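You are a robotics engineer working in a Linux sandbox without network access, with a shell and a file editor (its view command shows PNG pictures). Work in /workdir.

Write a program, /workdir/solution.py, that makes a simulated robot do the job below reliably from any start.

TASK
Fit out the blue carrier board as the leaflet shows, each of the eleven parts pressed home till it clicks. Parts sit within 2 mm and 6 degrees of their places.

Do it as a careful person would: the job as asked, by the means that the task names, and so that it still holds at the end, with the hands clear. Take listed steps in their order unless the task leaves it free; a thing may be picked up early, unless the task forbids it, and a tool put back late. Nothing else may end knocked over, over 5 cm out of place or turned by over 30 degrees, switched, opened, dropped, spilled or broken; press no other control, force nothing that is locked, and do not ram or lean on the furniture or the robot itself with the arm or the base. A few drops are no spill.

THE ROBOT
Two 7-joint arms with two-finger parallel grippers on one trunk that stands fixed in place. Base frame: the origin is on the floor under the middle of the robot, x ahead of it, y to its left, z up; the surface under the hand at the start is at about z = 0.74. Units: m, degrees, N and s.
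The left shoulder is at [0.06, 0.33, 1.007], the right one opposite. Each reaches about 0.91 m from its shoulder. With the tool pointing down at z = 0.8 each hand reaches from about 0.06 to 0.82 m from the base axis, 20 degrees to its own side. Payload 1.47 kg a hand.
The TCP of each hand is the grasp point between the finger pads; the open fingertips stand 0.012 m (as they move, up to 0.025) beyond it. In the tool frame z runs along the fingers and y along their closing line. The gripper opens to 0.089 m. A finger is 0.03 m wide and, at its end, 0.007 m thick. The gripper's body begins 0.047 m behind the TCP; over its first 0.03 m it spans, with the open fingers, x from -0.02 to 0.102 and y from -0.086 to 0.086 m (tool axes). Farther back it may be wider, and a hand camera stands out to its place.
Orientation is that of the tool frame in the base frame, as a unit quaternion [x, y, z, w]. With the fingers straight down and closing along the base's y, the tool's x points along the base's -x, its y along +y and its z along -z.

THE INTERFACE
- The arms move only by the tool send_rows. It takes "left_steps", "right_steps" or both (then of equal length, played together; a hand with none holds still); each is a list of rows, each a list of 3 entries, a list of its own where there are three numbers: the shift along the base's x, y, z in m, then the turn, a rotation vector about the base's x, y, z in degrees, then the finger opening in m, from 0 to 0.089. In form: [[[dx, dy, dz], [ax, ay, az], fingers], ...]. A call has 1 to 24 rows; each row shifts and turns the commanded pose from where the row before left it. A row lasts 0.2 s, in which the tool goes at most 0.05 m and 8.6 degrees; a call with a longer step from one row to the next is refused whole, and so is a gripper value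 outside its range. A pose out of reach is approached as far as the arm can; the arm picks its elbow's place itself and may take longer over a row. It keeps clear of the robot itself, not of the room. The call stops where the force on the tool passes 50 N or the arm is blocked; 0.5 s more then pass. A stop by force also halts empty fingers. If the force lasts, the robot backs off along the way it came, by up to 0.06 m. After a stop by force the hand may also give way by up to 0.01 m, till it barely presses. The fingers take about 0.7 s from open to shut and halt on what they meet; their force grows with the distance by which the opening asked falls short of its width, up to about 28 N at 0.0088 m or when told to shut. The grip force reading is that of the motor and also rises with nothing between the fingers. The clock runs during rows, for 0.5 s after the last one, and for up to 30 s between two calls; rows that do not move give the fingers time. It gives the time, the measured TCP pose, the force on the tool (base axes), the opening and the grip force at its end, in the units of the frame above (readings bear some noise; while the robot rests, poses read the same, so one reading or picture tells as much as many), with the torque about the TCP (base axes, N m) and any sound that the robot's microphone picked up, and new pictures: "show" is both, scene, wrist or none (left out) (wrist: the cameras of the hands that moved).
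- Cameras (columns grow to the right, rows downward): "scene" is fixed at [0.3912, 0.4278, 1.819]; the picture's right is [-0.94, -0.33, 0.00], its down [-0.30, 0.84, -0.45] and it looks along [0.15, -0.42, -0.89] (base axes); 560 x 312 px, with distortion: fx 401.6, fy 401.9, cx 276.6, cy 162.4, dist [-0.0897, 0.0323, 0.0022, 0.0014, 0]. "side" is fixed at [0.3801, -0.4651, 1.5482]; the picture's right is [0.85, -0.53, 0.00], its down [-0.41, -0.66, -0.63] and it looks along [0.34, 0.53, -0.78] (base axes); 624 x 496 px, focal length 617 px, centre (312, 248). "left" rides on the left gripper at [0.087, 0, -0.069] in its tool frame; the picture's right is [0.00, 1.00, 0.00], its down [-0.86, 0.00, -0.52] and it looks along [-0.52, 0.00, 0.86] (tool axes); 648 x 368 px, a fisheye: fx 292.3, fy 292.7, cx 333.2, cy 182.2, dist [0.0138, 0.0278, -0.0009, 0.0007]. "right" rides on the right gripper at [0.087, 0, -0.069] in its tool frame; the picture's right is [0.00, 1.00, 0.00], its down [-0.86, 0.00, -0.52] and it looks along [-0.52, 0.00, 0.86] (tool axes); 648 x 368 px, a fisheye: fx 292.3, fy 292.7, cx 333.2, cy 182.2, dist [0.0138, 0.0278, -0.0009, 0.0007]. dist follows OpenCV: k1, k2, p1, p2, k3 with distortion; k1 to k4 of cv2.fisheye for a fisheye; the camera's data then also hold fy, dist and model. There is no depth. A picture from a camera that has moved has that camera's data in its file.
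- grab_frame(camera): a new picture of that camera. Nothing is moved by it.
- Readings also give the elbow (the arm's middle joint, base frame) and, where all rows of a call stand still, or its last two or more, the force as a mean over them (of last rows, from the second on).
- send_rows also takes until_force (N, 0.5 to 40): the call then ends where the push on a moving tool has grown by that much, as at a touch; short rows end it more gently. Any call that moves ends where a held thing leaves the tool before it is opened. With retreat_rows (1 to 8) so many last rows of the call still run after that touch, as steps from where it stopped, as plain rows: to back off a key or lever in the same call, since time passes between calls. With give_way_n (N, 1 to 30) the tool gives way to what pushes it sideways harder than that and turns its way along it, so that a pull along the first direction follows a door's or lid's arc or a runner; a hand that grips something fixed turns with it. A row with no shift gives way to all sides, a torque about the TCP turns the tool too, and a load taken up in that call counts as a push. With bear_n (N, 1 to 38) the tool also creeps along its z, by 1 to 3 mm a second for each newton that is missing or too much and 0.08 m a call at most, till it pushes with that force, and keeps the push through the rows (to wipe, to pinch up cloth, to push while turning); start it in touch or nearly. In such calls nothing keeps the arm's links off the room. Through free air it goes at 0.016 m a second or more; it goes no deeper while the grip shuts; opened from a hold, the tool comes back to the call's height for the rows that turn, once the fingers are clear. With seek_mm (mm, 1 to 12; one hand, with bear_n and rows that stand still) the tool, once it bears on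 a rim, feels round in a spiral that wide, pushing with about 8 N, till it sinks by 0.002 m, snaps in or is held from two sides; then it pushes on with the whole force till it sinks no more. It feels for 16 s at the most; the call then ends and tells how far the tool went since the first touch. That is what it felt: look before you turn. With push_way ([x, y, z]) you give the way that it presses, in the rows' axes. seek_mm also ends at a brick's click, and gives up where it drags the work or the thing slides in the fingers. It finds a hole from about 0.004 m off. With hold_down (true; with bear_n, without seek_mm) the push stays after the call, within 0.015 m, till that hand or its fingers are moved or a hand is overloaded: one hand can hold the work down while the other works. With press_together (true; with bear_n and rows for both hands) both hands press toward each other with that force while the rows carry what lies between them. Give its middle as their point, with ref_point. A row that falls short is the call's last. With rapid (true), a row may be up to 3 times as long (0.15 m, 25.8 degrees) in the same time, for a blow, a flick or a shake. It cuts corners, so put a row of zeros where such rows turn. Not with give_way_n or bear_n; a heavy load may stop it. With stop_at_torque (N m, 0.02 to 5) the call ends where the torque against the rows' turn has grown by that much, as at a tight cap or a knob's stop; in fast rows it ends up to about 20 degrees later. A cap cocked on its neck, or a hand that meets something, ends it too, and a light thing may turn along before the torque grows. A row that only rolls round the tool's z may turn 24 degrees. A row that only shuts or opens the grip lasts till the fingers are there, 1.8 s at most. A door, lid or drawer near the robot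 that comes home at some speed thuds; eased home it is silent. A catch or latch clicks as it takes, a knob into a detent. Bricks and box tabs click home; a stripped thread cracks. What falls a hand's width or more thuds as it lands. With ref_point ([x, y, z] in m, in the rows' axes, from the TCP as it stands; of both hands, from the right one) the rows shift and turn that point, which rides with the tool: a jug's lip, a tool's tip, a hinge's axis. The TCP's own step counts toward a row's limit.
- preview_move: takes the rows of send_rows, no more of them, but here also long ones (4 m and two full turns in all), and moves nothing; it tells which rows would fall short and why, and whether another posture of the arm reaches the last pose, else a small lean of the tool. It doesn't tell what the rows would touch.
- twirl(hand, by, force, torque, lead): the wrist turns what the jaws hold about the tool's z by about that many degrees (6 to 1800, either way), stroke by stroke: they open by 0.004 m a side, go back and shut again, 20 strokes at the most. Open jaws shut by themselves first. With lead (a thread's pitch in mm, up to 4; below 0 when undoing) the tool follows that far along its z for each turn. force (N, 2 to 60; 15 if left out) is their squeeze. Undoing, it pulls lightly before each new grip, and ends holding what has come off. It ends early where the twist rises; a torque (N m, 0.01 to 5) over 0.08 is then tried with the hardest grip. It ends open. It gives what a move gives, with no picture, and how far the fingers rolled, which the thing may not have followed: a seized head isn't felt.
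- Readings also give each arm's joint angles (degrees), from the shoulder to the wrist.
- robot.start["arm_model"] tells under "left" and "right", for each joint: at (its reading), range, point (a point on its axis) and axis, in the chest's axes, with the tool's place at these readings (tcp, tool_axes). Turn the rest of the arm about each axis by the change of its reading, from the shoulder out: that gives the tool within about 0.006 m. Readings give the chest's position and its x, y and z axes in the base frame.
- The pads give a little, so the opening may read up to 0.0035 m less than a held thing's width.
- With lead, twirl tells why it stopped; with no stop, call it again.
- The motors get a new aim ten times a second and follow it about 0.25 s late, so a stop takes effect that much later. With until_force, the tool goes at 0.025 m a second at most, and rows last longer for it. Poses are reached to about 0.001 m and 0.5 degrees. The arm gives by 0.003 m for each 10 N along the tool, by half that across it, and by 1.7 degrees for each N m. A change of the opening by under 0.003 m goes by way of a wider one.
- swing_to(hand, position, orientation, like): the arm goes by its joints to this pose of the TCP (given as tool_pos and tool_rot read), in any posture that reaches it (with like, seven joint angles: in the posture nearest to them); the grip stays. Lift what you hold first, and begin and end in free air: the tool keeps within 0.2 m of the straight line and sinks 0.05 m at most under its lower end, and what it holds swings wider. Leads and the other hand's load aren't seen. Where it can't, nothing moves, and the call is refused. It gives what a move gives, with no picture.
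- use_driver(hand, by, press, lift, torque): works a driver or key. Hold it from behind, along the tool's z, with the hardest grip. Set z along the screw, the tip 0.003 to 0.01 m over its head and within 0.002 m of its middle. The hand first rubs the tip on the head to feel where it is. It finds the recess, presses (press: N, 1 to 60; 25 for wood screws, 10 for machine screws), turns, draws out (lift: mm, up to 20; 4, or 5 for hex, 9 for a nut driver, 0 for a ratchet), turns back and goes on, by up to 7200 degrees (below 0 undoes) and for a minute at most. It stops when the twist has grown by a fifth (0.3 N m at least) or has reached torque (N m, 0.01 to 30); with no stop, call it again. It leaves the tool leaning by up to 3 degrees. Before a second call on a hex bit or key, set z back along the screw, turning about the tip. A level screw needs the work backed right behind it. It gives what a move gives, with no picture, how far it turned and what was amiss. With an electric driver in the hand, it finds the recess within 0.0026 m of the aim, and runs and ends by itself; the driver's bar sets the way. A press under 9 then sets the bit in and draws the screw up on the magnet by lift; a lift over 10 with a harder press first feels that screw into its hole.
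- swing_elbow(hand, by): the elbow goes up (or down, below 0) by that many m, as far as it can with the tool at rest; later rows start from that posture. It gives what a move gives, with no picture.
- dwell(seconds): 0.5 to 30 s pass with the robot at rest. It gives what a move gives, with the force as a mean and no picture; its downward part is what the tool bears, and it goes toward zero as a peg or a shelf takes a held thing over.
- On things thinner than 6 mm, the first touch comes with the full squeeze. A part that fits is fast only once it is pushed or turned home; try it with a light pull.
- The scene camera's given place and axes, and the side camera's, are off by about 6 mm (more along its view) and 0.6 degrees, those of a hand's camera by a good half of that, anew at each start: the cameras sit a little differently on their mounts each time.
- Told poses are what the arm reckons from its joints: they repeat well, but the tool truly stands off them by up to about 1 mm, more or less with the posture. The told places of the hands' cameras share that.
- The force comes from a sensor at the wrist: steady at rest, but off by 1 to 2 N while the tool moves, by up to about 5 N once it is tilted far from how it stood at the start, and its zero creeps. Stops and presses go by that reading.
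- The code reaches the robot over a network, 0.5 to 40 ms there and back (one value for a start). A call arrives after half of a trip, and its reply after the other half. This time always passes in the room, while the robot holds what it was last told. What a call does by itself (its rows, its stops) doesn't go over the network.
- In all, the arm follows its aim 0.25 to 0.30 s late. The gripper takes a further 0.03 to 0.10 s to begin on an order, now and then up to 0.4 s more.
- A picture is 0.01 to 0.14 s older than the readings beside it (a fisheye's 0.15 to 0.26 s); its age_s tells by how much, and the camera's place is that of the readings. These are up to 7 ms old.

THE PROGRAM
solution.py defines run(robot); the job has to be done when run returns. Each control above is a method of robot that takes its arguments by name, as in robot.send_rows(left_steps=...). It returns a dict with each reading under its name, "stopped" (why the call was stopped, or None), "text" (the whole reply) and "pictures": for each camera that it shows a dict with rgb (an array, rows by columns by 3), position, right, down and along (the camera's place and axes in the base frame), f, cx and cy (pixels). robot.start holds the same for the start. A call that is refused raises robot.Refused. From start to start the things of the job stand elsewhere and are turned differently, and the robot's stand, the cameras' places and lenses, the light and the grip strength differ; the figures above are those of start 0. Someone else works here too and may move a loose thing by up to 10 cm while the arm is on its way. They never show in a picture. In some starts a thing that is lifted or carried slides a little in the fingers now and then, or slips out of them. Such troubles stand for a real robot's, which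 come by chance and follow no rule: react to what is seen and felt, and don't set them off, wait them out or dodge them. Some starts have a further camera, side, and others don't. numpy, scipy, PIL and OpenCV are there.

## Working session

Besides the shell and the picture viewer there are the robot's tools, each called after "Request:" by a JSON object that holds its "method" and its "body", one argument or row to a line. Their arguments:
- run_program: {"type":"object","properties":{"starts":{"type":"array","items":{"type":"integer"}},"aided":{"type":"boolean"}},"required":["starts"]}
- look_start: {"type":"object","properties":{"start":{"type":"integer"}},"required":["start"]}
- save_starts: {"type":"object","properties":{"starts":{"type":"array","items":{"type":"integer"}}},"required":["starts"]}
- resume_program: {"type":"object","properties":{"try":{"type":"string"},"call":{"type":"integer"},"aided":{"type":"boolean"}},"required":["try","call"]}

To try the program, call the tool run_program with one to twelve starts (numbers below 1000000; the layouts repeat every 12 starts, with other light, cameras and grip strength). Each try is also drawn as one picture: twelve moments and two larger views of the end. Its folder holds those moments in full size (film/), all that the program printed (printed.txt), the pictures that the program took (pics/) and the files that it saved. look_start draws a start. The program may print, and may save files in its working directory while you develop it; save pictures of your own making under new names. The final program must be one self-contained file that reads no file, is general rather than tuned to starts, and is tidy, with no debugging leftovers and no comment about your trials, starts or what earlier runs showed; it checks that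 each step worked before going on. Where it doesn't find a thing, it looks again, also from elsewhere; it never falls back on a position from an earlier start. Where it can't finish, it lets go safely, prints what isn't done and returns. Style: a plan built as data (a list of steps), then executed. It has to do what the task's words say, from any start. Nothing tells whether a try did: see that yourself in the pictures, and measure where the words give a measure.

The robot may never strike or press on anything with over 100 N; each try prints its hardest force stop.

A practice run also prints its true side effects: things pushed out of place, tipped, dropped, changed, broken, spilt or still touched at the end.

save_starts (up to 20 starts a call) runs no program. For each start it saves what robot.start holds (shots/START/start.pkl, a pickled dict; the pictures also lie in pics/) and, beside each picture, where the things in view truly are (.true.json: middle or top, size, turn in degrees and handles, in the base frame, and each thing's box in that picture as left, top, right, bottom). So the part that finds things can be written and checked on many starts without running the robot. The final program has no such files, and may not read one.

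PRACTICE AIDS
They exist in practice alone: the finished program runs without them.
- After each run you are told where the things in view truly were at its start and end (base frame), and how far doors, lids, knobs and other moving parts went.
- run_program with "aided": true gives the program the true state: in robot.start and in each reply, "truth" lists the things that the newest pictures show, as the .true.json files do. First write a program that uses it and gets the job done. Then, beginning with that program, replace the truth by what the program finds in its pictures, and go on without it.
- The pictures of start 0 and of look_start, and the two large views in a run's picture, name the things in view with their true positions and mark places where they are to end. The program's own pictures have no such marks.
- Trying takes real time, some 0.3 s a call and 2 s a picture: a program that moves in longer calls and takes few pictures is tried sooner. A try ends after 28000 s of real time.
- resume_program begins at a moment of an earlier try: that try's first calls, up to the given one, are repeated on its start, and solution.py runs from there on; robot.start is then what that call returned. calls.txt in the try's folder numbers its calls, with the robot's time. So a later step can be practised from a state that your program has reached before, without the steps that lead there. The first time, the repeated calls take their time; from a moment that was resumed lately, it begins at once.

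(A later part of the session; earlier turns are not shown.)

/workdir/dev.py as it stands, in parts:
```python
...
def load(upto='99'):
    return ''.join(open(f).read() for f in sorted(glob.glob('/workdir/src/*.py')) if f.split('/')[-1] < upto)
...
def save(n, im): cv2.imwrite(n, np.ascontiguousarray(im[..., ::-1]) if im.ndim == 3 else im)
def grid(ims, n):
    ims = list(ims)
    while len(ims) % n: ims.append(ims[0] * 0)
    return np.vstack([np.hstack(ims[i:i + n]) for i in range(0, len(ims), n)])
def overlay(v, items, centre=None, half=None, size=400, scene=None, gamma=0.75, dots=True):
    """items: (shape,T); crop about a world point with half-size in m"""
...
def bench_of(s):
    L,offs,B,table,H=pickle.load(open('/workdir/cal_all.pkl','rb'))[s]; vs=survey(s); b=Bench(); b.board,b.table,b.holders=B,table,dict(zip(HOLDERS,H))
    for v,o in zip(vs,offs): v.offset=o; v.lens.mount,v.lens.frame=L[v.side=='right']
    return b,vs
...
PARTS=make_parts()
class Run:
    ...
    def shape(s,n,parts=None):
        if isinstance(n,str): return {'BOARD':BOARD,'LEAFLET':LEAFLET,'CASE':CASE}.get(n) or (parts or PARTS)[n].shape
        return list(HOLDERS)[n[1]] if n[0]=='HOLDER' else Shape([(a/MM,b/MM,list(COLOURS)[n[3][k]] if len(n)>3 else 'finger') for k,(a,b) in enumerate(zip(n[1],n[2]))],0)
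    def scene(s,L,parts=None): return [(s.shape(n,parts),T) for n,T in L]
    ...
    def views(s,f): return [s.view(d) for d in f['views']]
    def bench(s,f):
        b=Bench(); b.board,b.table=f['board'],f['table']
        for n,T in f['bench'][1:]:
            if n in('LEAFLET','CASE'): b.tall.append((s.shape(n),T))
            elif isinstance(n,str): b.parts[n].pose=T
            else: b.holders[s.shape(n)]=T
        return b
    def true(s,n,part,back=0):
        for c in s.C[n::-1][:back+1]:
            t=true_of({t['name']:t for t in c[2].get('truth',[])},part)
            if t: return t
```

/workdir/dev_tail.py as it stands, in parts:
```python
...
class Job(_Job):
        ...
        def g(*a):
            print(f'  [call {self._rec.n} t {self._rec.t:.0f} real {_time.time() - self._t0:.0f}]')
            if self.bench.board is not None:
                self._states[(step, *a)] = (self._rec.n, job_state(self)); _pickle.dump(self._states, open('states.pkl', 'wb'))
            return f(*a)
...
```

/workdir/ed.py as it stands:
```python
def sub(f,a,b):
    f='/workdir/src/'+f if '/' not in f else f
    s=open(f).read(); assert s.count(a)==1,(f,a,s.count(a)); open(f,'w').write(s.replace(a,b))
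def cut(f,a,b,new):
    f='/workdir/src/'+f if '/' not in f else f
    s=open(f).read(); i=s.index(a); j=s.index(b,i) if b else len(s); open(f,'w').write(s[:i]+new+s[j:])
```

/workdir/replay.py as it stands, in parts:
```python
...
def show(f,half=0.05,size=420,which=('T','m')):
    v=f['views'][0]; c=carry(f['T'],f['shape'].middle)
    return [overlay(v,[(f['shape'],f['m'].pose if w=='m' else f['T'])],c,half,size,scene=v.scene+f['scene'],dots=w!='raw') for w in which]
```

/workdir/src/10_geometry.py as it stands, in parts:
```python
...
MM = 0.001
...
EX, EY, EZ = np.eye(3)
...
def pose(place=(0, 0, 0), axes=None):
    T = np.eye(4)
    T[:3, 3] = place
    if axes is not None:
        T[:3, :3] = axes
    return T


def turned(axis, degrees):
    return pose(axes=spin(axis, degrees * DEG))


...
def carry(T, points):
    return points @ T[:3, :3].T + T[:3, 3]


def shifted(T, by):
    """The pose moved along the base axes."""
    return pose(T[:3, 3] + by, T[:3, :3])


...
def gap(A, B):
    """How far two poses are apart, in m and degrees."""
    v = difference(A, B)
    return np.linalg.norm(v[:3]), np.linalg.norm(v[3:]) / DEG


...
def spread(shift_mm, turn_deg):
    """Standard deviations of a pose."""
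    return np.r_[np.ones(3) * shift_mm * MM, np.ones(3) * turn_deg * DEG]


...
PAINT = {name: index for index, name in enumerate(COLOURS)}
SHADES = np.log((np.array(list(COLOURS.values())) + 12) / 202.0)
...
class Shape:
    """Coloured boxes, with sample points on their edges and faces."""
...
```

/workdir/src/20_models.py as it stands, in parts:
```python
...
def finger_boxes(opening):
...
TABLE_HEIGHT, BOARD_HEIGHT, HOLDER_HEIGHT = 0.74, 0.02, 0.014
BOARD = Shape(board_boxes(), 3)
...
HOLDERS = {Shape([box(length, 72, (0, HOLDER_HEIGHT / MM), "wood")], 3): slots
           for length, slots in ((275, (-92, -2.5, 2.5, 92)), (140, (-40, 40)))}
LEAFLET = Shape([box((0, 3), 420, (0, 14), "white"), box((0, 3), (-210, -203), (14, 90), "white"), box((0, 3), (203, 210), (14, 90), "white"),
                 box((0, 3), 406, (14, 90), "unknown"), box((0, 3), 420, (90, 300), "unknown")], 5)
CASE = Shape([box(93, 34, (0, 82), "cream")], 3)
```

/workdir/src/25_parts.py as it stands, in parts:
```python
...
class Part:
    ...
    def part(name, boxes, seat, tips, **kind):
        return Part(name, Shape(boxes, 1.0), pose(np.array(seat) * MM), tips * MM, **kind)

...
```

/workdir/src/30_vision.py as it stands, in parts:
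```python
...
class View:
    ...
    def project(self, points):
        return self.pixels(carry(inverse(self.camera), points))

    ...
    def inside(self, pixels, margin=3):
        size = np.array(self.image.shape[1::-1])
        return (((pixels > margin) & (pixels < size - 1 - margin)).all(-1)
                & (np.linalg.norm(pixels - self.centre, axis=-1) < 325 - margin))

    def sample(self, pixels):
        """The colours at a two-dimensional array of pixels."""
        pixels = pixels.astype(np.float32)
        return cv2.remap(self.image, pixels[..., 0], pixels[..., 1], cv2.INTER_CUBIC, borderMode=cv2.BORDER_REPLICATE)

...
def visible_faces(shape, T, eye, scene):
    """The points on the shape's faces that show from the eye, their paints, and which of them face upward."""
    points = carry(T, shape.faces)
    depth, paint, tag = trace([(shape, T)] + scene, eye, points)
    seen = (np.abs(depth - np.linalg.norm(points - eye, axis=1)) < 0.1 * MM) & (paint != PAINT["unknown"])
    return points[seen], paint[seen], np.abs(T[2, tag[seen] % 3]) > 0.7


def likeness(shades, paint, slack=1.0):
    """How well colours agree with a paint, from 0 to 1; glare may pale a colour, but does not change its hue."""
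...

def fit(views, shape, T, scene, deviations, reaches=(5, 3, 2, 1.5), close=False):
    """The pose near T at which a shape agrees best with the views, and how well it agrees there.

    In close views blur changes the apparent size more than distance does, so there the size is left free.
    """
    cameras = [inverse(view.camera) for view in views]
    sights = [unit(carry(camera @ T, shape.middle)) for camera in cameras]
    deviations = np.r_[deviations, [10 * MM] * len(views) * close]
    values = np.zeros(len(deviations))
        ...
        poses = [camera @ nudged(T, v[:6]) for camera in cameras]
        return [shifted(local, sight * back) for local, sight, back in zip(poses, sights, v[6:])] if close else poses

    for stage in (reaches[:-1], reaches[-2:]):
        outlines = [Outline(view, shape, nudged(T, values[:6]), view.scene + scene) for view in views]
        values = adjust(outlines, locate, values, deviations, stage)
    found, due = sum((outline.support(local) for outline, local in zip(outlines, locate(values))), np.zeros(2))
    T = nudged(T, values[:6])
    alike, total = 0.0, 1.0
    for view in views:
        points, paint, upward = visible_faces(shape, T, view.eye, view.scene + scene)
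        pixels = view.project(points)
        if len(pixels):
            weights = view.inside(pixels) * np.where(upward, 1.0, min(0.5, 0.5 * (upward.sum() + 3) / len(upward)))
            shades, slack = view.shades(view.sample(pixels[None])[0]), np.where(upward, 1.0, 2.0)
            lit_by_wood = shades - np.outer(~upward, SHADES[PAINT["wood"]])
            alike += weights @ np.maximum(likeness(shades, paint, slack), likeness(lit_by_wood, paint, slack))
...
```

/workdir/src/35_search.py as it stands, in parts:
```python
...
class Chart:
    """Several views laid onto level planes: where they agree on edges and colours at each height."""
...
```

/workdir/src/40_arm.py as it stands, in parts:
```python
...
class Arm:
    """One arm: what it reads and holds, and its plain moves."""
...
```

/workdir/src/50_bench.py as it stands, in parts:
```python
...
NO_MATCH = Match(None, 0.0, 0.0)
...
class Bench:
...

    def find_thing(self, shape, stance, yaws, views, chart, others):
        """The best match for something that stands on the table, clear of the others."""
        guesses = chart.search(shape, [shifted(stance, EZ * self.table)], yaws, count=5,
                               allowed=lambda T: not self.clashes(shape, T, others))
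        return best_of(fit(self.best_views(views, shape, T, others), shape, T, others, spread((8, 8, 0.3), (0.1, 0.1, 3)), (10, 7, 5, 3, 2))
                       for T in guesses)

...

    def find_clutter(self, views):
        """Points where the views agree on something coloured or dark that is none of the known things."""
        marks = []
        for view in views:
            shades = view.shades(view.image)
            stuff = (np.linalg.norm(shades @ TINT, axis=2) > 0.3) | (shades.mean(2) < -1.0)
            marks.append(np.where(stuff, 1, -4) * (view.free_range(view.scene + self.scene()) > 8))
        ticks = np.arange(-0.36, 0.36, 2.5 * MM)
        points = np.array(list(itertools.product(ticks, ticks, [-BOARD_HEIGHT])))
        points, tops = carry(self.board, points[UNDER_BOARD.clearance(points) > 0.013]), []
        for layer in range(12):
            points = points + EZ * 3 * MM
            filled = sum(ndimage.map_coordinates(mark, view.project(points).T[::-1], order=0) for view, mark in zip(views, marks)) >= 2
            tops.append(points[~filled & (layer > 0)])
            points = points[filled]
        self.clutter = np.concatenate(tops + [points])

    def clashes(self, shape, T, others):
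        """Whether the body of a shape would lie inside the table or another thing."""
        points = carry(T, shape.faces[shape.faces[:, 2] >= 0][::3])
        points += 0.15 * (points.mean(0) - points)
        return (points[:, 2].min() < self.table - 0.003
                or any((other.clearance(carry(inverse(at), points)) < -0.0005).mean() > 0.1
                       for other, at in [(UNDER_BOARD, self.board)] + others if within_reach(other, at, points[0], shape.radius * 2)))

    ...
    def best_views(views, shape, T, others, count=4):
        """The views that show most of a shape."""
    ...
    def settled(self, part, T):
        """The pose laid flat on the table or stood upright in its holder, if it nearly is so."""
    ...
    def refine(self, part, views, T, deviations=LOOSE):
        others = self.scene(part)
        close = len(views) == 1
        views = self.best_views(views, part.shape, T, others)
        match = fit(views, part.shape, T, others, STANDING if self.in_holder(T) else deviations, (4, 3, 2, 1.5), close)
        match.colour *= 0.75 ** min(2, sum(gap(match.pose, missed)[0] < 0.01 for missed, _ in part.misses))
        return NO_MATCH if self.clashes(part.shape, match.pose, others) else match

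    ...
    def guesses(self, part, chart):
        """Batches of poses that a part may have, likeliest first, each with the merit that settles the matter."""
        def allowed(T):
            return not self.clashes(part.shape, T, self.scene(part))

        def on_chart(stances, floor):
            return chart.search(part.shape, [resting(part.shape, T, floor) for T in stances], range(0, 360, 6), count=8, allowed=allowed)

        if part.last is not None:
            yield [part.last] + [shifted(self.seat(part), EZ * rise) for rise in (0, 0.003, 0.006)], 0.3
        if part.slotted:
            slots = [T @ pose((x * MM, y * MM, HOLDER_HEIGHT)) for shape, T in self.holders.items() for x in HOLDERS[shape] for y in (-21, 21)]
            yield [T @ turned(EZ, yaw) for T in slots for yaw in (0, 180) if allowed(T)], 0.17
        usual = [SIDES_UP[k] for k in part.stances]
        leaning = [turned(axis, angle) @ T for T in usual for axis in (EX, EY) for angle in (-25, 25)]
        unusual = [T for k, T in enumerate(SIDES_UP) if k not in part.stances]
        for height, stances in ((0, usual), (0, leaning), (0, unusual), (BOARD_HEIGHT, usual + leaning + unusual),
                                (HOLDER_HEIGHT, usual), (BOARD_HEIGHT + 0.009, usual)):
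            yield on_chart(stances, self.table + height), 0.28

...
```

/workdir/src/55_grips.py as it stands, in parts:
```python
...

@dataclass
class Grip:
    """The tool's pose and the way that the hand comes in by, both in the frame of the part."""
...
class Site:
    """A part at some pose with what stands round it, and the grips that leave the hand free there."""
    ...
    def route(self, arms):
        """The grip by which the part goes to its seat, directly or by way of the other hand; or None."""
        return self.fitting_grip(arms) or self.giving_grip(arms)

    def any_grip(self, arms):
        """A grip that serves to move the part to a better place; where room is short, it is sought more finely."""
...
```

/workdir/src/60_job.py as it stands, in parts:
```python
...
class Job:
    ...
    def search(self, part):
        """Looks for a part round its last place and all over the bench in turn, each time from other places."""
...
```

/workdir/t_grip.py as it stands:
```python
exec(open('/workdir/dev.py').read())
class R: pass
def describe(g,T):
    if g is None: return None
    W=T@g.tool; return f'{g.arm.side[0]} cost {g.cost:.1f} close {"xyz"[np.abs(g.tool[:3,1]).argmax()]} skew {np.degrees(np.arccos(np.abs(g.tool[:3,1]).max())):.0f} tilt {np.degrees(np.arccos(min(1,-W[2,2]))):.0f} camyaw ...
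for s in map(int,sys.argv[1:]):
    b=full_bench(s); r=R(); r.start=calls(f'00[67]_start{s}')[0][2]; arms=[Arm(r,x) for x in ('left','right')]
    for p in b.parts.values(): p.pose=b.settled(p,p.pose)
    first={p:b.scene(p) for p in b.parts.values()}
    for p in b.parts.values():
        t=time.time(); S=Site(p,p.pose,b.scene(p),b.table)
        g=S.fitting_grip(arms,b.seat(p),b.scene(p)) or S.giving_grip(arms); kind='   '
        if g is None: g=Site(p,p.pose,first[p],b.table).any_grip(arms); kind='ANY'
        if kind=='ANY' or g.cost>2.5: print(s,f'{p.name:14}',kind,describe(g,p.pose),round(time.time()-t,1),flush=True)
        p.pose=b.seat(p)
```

View /workdir/v/a.png

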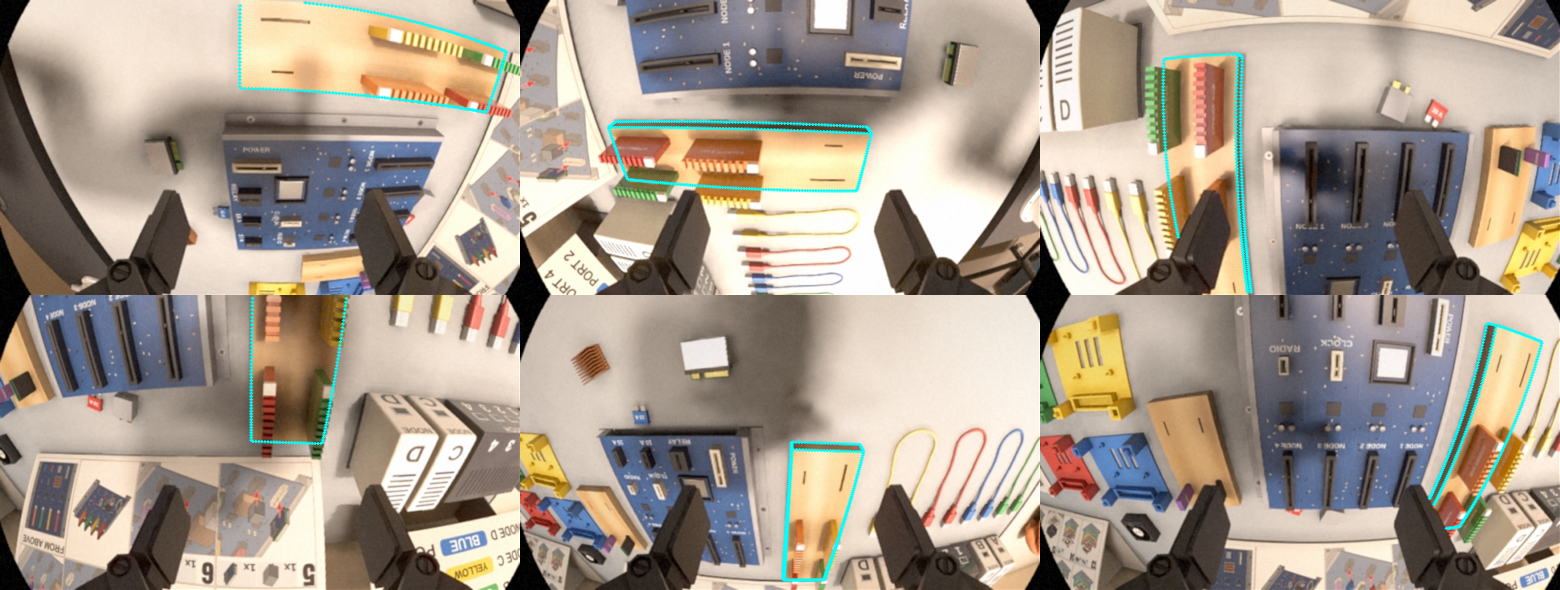

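```bash
cd /workdir && cat > /tmp/e.py <<'E'
import sys; sys.path.insert(0,'/workdir')
from ed import *
P,V,S,A,B,G,J=['src/'+n+'.py' for n in ('25_parts','30_vision','35_search','40_arm','50_bench','55_grips','60_job')]
cut(V,'''    alike, total = 0.0, 1.0''','''@dataclass
class Match''','''    return Match(T, found / (due + 8), colour_agreement(views, shape, T, scene))


''')
sub(V,'''def fit(views, shape''','''def colour_agreement(views, shape, T, scene):
    """How well the faces of a shape have its colours in the views, from 0 to 1."""
    alike, total = 0.0, 1.0
    for view in views:
        points, paint, upward = visible_faces(shape, T, view.eye, view.scene + scene)
        pixels = view.project(points)
        if len(pixels):
            weights = view.inside(pixels) * np.where(upward, 1.0, min(0.5, 0.5 * (upward.sum() + 3) / len(upward)))
            shades, slack = view.shades(view.sample(pixels[None])[0]), np.where(upward, 1.0, 2.0)
            lit_by_wood = shades - np.outer(~upward, SHADES[PAINT["wood"]])
            alike += weights @ np.maximum(likeness(shades, paint, slack), likeness(lit_by_wood, paint, slack))
            total += weights.sum()
    return alike / total


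def fit(views, shape''')
E
python3 /tmp/e.py; cat > /tmp/t.py <<'E'
exec(open('/workdir/dev.py').read())
K=[n for n in PARTS if n.endswith('module') and n!='power module']
for run in ('018_start4','018_start7','018_start11','018_start14','017_start0','017_start2','016_start5','016_start0'):
    R=Run(run); out={}
    for f in R.F:
        if f['part'] in K and f['got'] is not None and f['kind'] in ('find','glance','approach','confirm') and f['edges']>0.45:
            b=R.bench(f); p=b.parts[f['part']]; T=f['got']; vs=b.best_views(R.views(f),p.shape,T,b.scene(p)); mid=carry(T,p.shape.middle)
            tr={k:R.true(f['n'],k,60) for k in K}; d={k:np.linalg.norm(mid-t['centre']) for k,t in tr.items() if t}; real=min(d,key=d.get)
            if d[real]>0.01: continue
            c={k:colour_agreement(vs,PARTS[k].shape,T,b.scene(p)) for k in K}; own=c.pop(real); rv=max(c,key=c.get)
            out.setdefault((f['kind'],len(vs)>1),[]).append(f'{real[0]}{own:.2f}/{rv[0]}{c[rv]:.2f}'+('!!' if c[rv]>0.8*own else ''))
    for k,v in out.items(): print(run,k,*v)
for s in range(12):
    b,vs=bench_of(s); ch=Chart(vs,b.scene()[:1],b.board[:3,3],0.56,2.5*MM); m=b.find_thing(CASE,pose(),range(0,180,3),vs,ch,b.scene()); print(s,round(m.merit,2),(m.pose[:2,3]-b.board[:2,3]).round(3))
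E
python3 /tmp/t.py
```

```text
018_start4 ('find', True) r0.80/o0.31 g0.76/y0.24 y0.80/o0.34
018_start4 ('glance', False) r0.75/o0.19 g0.49/y0.09 y0.48/o0.16
018_start4 ('confirm', False) r0.66/o0.10 o0.59/r0.21 g0.52/y0.08 y0.58/o0.28 r0.81/o0.15
018_start4 ('find', False) o0.88/r0.58
018_start4 ('confirm', True) o0.83/r0.35 g0.75/y0.12 y0.79/o0.34
018_start7 ('find', True) r0.88/o0.31 y0.77/o0.38 g0.67/y0.26 o0.93/r0.28
018_start7 ('glance', False) r0.70/o0.18 y0.46/o0.17 g0.49/y0.10 o0.52/y0.14
018_start7 ('confirm', False) r0.72/o0.13 y0.53/o0.24 g0.49/y0.13 o0.73/r0.27 r0.81/o0.14
018_start7 ('confirm', True) y0.89/o0.35 g0.76/y0.11 o0.79/r0.33
018_start11 ('find', True) r0.89/o0.31 y0.89/o0.36 g0.73/y0.25 o0.94/r0.29
018_start11 ('glance', False) r0.77/o0.22 y0.50/o0.18 g0.52/y0.15 o0.69/r0.21
018_start11 ('confirm', False) r0.76/o0.14 y0.55/o0.25 g0.51/y0.06 o0.68/r0.27 o0.80/r0.31
018_start11 ('confirm', True) r0.79/o0.18 y0.87/o0.34 g0.73/y0.11
018_start14 ('find', True) r0.89/o0.28 y0.73/o0.36 g0.69/y0.29 o0.91/y0.31
018_start14 ('glance', False) r0.80/o0.21 y0.55/o0.19 g0.59/y0.13 o0.67/y0.15
018_start14 ('confirm', False) r0.76/o0.12 y0.58/o0.25 g0.66/y0.12 o0.75/r0.27 r0.79/o0.14
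018_start14 ('confirm', True) y0.87/o0.36 g0.74/y0.11 o0.80/r0.34
017_start0 ('find', True) r0.90/o0.32 y0.91/o0.37 g0.77/y0.26 o0.96/y0.27
017_start0 ('approach', False) r0.68/o0.20 y0.54/o0.21 g0.41/y0.13 o0.55/r0.21
017_start0 ('confirm', False) r0.56/o0.10 y0.45/o0.27 g0.48/y0.06 o0.43/r0.21 r0.82/o0.15
017_start0 ('confirm', True) y0.90/o0.36 g0.75/y0.11 o0.81/r0.33
017_start2 ('find', True) r0.86/o0.30 y0.75/o0.39 g0.70/y0.29 o0.94/r0.29
017_start2 ('approach', False) r0.70/o0.19 y0.38/o0.17 g0.53/y0.12 o0.47/y0.13
017_start2 ('confirm', False) r0.62/o0.12 y0.50/o0.25 g0.54/y0.11 o0.66/r0.25
016_start5 ('find', True) r0.87/o0.32 y0.78/o0.37 g0.73/y0.28 o0.92/y0.25
016_start5 ('approach', False) r0.66/o0.19 y0.69/o0.27 g0.52/y0.16 o0.66/r0.22
016_start5 ('confirm', False) r0.79/o0.17 y0.66/o0.32 g0.52/y0.05 o0.70/r0.30
016_start0 ('find', True) r0.91/o0.32 y0.91/o0.37 g0.77/y0.26 o0.96/y0.27
016_start0 ('approach', False) r0.64/o0.20 y0.58/o0.21 g0.47/y0.13 o0.62/r0.23
016_start0 ('confirm', False) r0.60/o0.09 y0.45/o0.27 g0.54/y0.08 o0.52/r0.22
0 0.39 [0.172 0.249]
1 0.07 [-0.047  0.112]
2 0.31 [0.172 0.249]
3 0.33 [0.172 0.249]
4 0.27 [0.172 0.249]
5 0.26 [0.173 0.251]
6 0.27 [0.172 0.249]
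7 0.3 [0.172 0.249]
8 0.34 [0.171 0.249]
9 0.32 [0.172 0.249]
10 0.34 [0.172 0.249]
11 0.34 [0.172 0.249]
```

```bash
cd /workdir && cat > /tmp/t.py <<'E'
exec(open('/workdir/dev.py').read())
for s in (1,5,6,4):
    b,vs=bench_of(s); ch=Chart(vs,b.scene()[:1],b.board[:3,3],0.56,2.5*MM); o=b.scene(); T=pose(np.r_[b.board[:2,3]+(0.172,0.249),b.table])
    m=fit(b.best_views(vs,CASE,T,o),CASE,T,o,spread((8,8,0.3),(0.1,0.1,3)),(10,7,5,3,2)); print(s,m.merit,m.edges,m.colour,b.clashes(CASE,T,o))
    G=ch.search(CASE,[pose(EZ*b.table)],range(0,180,3),count=14,allowed=lambda T:not b.clashes(CASE,T,o)); print([((g[:2,3]-b.board[:2,3])*1e3).round().tolist() for g in G])
    if s==1: save('v/a.png',grid([overlay(v,[(CASE,m.pose)],size=520) for v in b.best_views(vs,CASE,m.pose,o,3)]*1,3))
E
python3 /tmp/t.py
```

```text
1 0.4251993170026236 0.56184375326606 0.8598399527964096 False
[[17.0, -103.0], [7.0, -135.0], [-15.0, 110.0], [-45.0, 110.0], [-55.0, 112.0], [45.0, 205.0], [-110.0, 267.0], [-108.0, 297.0], [-110.0, 325.0], [172.0, 245.0], [-100.0, 232.0], [10.0, 207.0], [-40.0, 232.0], [172.0, -28.0]]
5 0.259431727137089 0.41215506135232194 0.7547054944754126 False
[[170.0, 247.0], [170.0, 292.0], [-95.0, 305.0], [-52.0, 112.0], [140.0, 210.0], [-98.0, 372.0], [22.0, -110.0], [-100.0, 245.0], [-93.0, 280.0], [140.0, 247.0], [-20.0, -135.0], [-108.0, 215.0], [-70.0, 275.0], [42.0, 112.0]]
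6 0.27286658143369985 0.43947205223106695 0.7200164890764681 False
[[170.0, 247.0], [167.0, 292.0], [-50.0, 112.0], [42.0, 115.0], [-98.0, 265.0], [-103.0, 290.0], [47.0, -103.0], [-8.0, 110.0], [-70.0, 230.0], [170.0, 212.0], [165.0, -45.0], [147.0, 20.0], [-95.0, 237.0], [-103.0, 237.0]]
4 0.2693718696200671 0.46798221756576625 0.6289971704754752 False
[[172.0, 247.0], [172.0, 292.0], [-50.0, 117.0], [27.0, -98.0], [145.0, 212.0], [140.0, 247.0], [-103.0, 272.0], [165.0, -40.0], [-45.0, 92.0], [198.0, 247.0], [-3.0, -130.0], [107.0, 250.0], [165.0, -63.0], [165.0, -15.0]]
```

View /workdir/v/a.png

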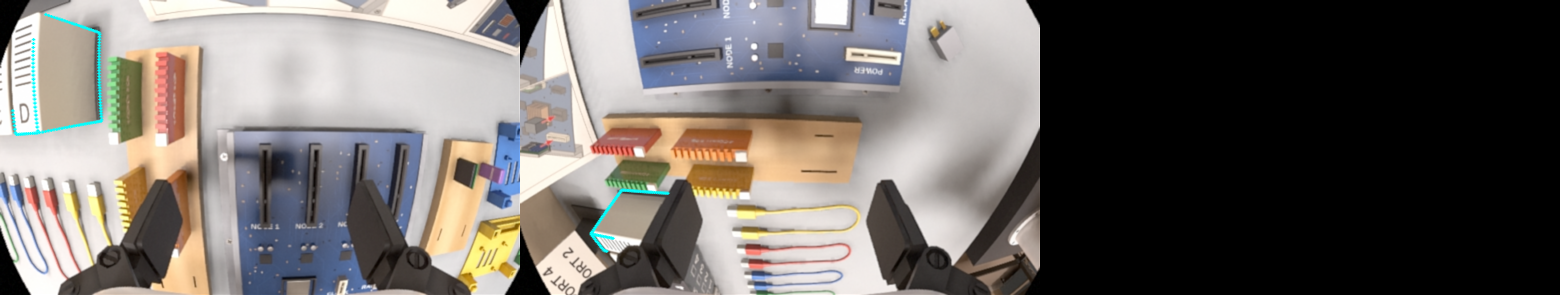

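```bash
cd /workdir && cat > /tmp/e.py <<'E'
import sys; sys.path.insert(0,'/workdir')
from ed import *
P,V,S,A,B,G,J=['src/'+n+'.py' for n in ('25_parts','30_vision','35_search','40_arm','50_bench','55_grips','60_job')]
cut(B,'''    def find_thing(self''','''    def find_clutter''','''    def find_things(self, shape, stance, yaws, views, chart, others):
        """Matches for something that stands on the table, clear of the others, with the best first."""
        guesses = chart.search(shape, [shifted(stance, EZ * self.table)], yaws, count=16,
                               allowed=lambda T: not self.clashes(shape, T, others))
        matches = [fit(self.best_views(views, shape, T, others), shape, T, others, spread((8, 8, 0.3), (0.1, 0.1, 3)), (10, 7, 5, 3, 2))
                   for T in guesses]
        return sorted((match for match in matches if match.merit > 0.17), key=lambda match: -match.merit)

    def find_holders(self, views, chart):
        """Places the holders that the views show."""
        for shape in HOLDERS:
            others = [(BOARD, self.board)] + [thing for thing in self.holders.items() if thing[0] is not shape]
            for match in self.find_things(shape, pose(), range(0, 180, 2), views, chart, others)[:1]:
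                self.holders[shape] = match.pose

    def find_tall_things(self, views, chart):
        """Places the leaflet on its stand and the cases, which the hands have to keep off."""
        for shape, stance, yaws, most in ((LEAFLET, pose(EZ * 5 * MM) @ turned(EY, 30), range(-20, 21), 1), (CASE, pose(), range(0, 180, 3), 2)):
            self.tall += [(shape, match.pose) for match in self.find_things(shape, stance, yaws, views, chart, self.scene())[:most]]

''')
sub(B,'''        match.colour *= 0.75''','''        if any(colour_agreement(views, kin.shape, match.pose, others) > match.colour for kin in self.parts.values()
               if kin is not part and match.merit > 0.08 and np.array_equal(kin.shape.low, part.shape.low)):
            return NO_MATCH
        match.colour *= 0.75''')
sub(B,'''if allowed(T)], 0.17
''','''if allowed(T)], 0.17
            yield chart.search(part.shape, [pose(EZ * (self.table + HOLDER_HEIGHT))], range(0, 360, 4), allowed=allowed), 0.25
''')
E
python3 /tmp/e.py; cat > /tmp/t.py <<'E'
exec(open('/workdir/dev.py').read())
for a in sys.argv[1:]:
    if '_' in a: R=Run(a); f=R.F[0]; b=R.bench(f); vs=R.views(f)
    else: b,vs=bench_of(int(a))
    old=dict(b.holders); b.holders={}; b.tall=[]; t=time.time()
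    ch=Chart(vs,b.scene()[:1],b.board[:3,3],0.56,2.5*MM); b.find_holders(vs,ch); b.find_tall_things(vs,ch)
    print(a,[round(gap(T,old[h])[0]*1e3,1) if h in old else T[:2,3] for h,T in b.holders.items()],[((T[:2,3]-b.board[:2,3])*1e3).round().tolist() for _,T in b.tall],round(time.time()-t))
E
(python3 /tmp/t.py 018_start4 018_start7 0 1 2 3 4 5 > /tmp/o1 2>&1 &  python3 /tmp/t.py 018_start11 018_start14 6 7 8 9 10 11 > /tmp/o2 2>&1; wait; cat /tmp/o1 /tmp/o2); grep -A8 "fit blue fuse" runs/018_start11/printed.txt; cat t_calls.py
```

```text
018_start4 [array([0.6289, 0.2212]), np.float64(0.0)] [[206.0, -17.0], [172.0, 249.0]] 16
018_start7 [np.float64(0.0), np.float64(0.0)] [[217.0, -15.0], [172.0, 249.0]] 15
0 [np.float64(0.0), np.float64(0.0)] [[218.0, -3.0], [172.0, 249.0], [171.0, 295.0]] 12
1 [np.float64(0.0), np.float64(0.0)] [[217.0, -43.0], [172.0, 249.0]] 12
2 [np.float64(0.0), np.float64(0.0)] [[207.0, -0.0], [172.0, 249.0]] 12
3 [np.float64(0.0), np.float64(0.0)] [[207.0, -0.0], [172.0, 249.0]] 8
4 [np.float64(0.0), np.float64(0.0)] [[206.0, -16.0], [172.0, 249.0]] 9
5 [np.float64(0.0), np.float64(0.0)] [[201.0, -14.0], [173.0, 251.0]] 15
018_start11 [np.float64(0.0), np.float64(0.0)] [[216.0, -12.0], [172.0, 249.0], [169.0, 294.0]] 16
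018_start14 [np.float64(0.0), np.float64(0.0)] [[208.0, -0.0], [172.0, 249.0]] 18
6 [np.float64(0.0), np.float64(0.0)] [[207.0, -12.0], [172.0, 249.0]] 14
7 [np.float64(0.1), np.float64(0.0)] [[217.0, -15.0], [172.0, 249.0], [169.0, 293.0]] 11
8 [np.float64(0.0), np.float64(0.0)] [[192.0, -18.0], [171.0, 249.0], [169.0, 294.0]] 10
9 [np.float64(0.0), np.float64(0.0)] [[207.0, -0.0], [172.0, 249.0]] 8
10 [np.float64(0.0), np.float64(0.0)] [[201.0, -18.0], [172.0, 249.0]] 9
11 [np.float64(0.0), np.float64(0.0)] [[216.0, -12.0], [172.0, 249.0], [169.0, 294.0]] 16
fit blue fuse
  [call 480 t 636 real 712]
  seen from above: 0.66 0.72 0.66 0.72 [ 0.1  0.4 -0.   0.3  0.1  0.8]
  right grip put_down 2.3 play 7 [ 0.1 -0.7  0.5  0.2 -0.   0.2]
  width 21.7 6.1 [-1.4 -2.   7.4]
the fingers did not close on the blue fuse
blue fuse: 0.48 True [ 0.7766 -0.0675  0.7421]
  seen from above: 0.67 0.57 0.67 0.57 [-0.7 -0.3 -0.1 -0.6 -0.5  1.2]
  right grip put_down 2.9 play 7 [-0.2 -0.5  2.  -0.  -0.  -0.1]
exec(open('/workdir/dev.py').read())
R=Run(sys.argv[1]); a,b=int(sys.argv[2]),int(sys.argv[3])
for i in range(a,min(b,len(R.C))):
    c=R.C[i]; s='left' if 'left_steps' in c[1] or c[1].get('hand')=='left' or c[1].get('camera')=='left' else 'right' if c[0]!='dwell' else s if i>a else 'left'
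    kw={k:(np.round(np.sum([r[0] for r in v],0)*1000).tolist(),np.round(np.sum([r[1] for r in v],0)).tolist(),len(v),round(v[-1][2],3)) if k.endswith('steps') else np.round(v,2).tolist() if isinstance(v,list) else v for k,v in c[1].items() if k not in('orientation',)}
    r=c[2]; print(i,c[0][:5],*kw.values(),*([s,r[s+'_tool_pos'],r[s+'_wrist_force'],np.round(r[s+'_joint angles']).astype(int).tolist(),r[s+'_grip_width'],(r['stopped'] or '')[:60]] if 'left_tool_pos' in r else []))
```

```bash
cd /workdir && cat > t_gripshow.py <<'E'
"""t_gripshow.py RUN:part:n ...: look from above at recorded glance n, with the planned fingers drawn"""
exec(open('/workdir/dev.py').read())
exec(open('/workdir/t_grip.py').read().split('for s in')[0].split('class R: pass')[1])
ims=[]
for a in sys.argv[1:]:
    run,nm,n=a.split(':'); R=Run(run); r=type('R',(),{})(); r.start=R.C[0][2]; arms=[Arm(r,x) for x in ('left','right')]
    f=[f for f in R.F if f['part']==nm and f['kind']=='glance' and f['n']>=int(n)][0]; b=R.bench(f); p=b.parts[nm]; T=b.settled(p,f['got']); v=R.views(f)[0]
    b.clutter=list(pickle.load(open(R.dir+'/states.pkl','rb')).values())[0][1]['extra']['clutter']
    S=Site(p,T,b.scene(p),b); g=S.route(arms) or S.any_grip(arms); print(a,f['n'],g.purpose,S.slack,describe(g,T))
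    F=Shape(finger_boxes(g.width)[:3]+finger_boxes(g.width)[5:8],1.5)
    ims+=[overlay(v,[],carry(T,p.shape.middle),0.045,390),overlay(v,[(p.shape,T),(F,T@g.tool)],carry(T,p.shape.middle),0.045,390,scene=[])]
save('v/a.png',grid(ims,4))
E
python3 t_gripshow.py "018_start11:blue fuse:480" "018_start7:red fuse:575" "018_start11:power module:370" "018_start7:blue fuse:430"; python3 t_calls.py 018_start11 480 492;  python3 t_calls.py 018_start7 577 588
```

```text
018_start11:blue fuse:480 486 put_down 1.0 r cost 2.3 close z skew 0 tilt 15 camyaw -148 w 22/36 tcp [ -0.9 -26.6   4.1]
018_start7:red fuse:575 583 put_down 1.0 l cost 4.4 close z skew 24 tilt 0 camyaw 168 w 27/41 tcp [ -9.9 -23.2   0.2]
018_start11:power module:370 390 put_down 1.0 l cost 1.6 close x skew 12 tilt 36 camyaw -90 w 47/61 tcp [ -0.1 -25.4  14.6]
018_start7:blue fuse:430 454 put_down 1.0 r cost 1.5 close x skew 0 tilt 15 camyaw 60 w 19/33 tcp [ 0.  26.6  9.7]
480 grab_ left
481 send_ ([-182.0, 437.0, 115.0], [0.0, -2.0, 59.0], 13, 0.026) left [0.3199, 0.4604, 0.9806] [1.0, -0.4, 0.5] [2, -40, -23, 146, -15, 72, 48] 0.026 
482 send_ ([0.0, 0.0, 4.0], [0.0, -0.0, -0.0], 1, 0.036) right [0.3203, -0.4616, 0.982] [-0.4, -0.7, 0.2] [-26, -36, 0, 147, 0, 70, 3] 0.0359 
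483 swing right [0.66, -0.08, 0.86] [17.97, 31.57, 5.37, 96.39, -0.62, 37.34, -9.0] right [0.6599, -0.075, 0.8604] [-0.4, -0.6, 0.1] [17, 32, 7, 97, -1, 37, -9] 0.0359 
484 send_ ([95.0, 0.0, -40.0], [0.0, 0.0, -0.0], 4, 0.036) right [0.7553, -0.0747, 0.8229] [-0.7, -0.5, 0.1] [16, 54, 6, 65, -1, 46, -12] 0.0359 
485 dwell 0.5 right [0.7551, -0.0747, 0.8227] [-0.5, -0.6, 0.2] [16, 54, 6, 65, -1, 46, -12] 0.0359 
486 grab_ right
487 send_ ([4.0, 2.0, -14.0], [0.0, -0.0, 1.0], 1, 0.036) right [0.7583, -0.0724, 0.8068] [-0.4, -0.6, 0.2] [16, 56, 6, 64, -2, 46, -13] 0.0359 
488 send_ ([9.0, 6.0, -39.0], [-0.0, 0.0, 0.0], 12, 0.036) 3.5 right [0.7666, -0.0675, 0.7686] [-0.4, -0.6, 0.3] [16, 62, 6, 59, -2, 44, -13] 0.0359 
489 dwell 0.5 right [0.7666, -0.0675, 0.7687] [-0.4, -0.6, 0.2] [16, 62, 6, 59, -2, 44, -13] 0.0359 
490 send_ ([0.0, 0.0, 0.0], [0.0, 0.0, 0.0], 1, 0.0) right [0.7691, -0.0674, 0.7762] [-1.4, -2.0, 7.4] [16, 62, 6, 58, -2, 45, -13] 0.0061 
491 send_ ([0.0, 0.0, 0.0], [0.0, 0.0, 0.0], 1, 0.036) right [0.7689, -0.0673, 0.7761] [-0.5, -0.5, 0.1] [16, 62, 6, 58, -2, 45, -13] 0.0359 
577 swing right [0.32, -0.46, 0.98] [-21.59, -37.0, -4.11, 146.35, -2.62, 70.6, 36.0] right [0.3206, -0.4604, 0.9831] [-0.4, -0.8, -0.1] [-22, -37, -4, 146, -3, 70, 36] 0.02 
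578 send_ ([-0.0, 0.0, -5.0], [0.0, 0.0, 0.0], 2, 0.02) right [0.3208, -0.4608, 0.978] [0.0, -0.5, -0.6] [-22, -36, -4, 147, -3, 70, 36] 0.02 
579 send_ ([0.0, 0.0, 5.0], [-0.0, 0.0, -0.0], 1, 0.041) left [0.3209, 0.4604, 0.9842] [-0.3, -0.6, -0.2] [-27, -36, 0, 146, 0, 71, 33] 0.0404 
580 swing left [0.45, -0.02, 0.86] [35.8, 17.51, 6.83, 112.6, -2.68, 50.04, 30.0] left [0.4494, -0.0242, 0.8635] [-0.4, -0.9, -0.3] [35, 18, 8, 112, -3, 50, 30] 0.0404 
581 send_ ([-0.0, -0.0, -43.0], [0.0, 0.0, 0.0], 3, 0.041) left [0.4501, -0.0235, 0.8203] [-0.2, -0.7, 0.0] [35, 22, 7, 114, -4, 44, 30] 0.0404 
582 dwell 0.5 left [0.4497, -0.0234, 0.8211] [-0.3, -0.7, -0.3] [35, 22, 7, 114, -4, 44, 30] 0.0404 
583 grab_ left
584 send_ ([-0.0, -0.0, -15.0], [0.0, 0.0, 2.0], 1, 0.041) left [0.4498, -0.0232, 0.8057] [0.0, -0.8, 0.0] [36, 23, 7, 115, -4, 42, 32] 0.0404 
585 send_ ([-0.0, -0.0, -40.0], [0.0, -0.0, -0.0], 11, 0.041) 3.5 left [0.4492, -0.0234, 0.7659] [-0.4, -0.7, -0.2] [36, 28, 6, 116, -5, 37, 33] 0.0404 
586 dwell 0.5 left [0.4492, -0.0235, 0.766] [-0.4, -0.6, -0.3] [36, 28, 6, 116, -5, 37, 33] 0.0404 
587 send_ ([0.0, 0.0, 0.0], [0.0, 0.0, 0.0], 1, 0.0) left [0.4505, -0.0246, 0.77] [-1.7, 0.2, 7.3] [36, 28, 6, 115, -5, 37, 33] 0.0 
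```

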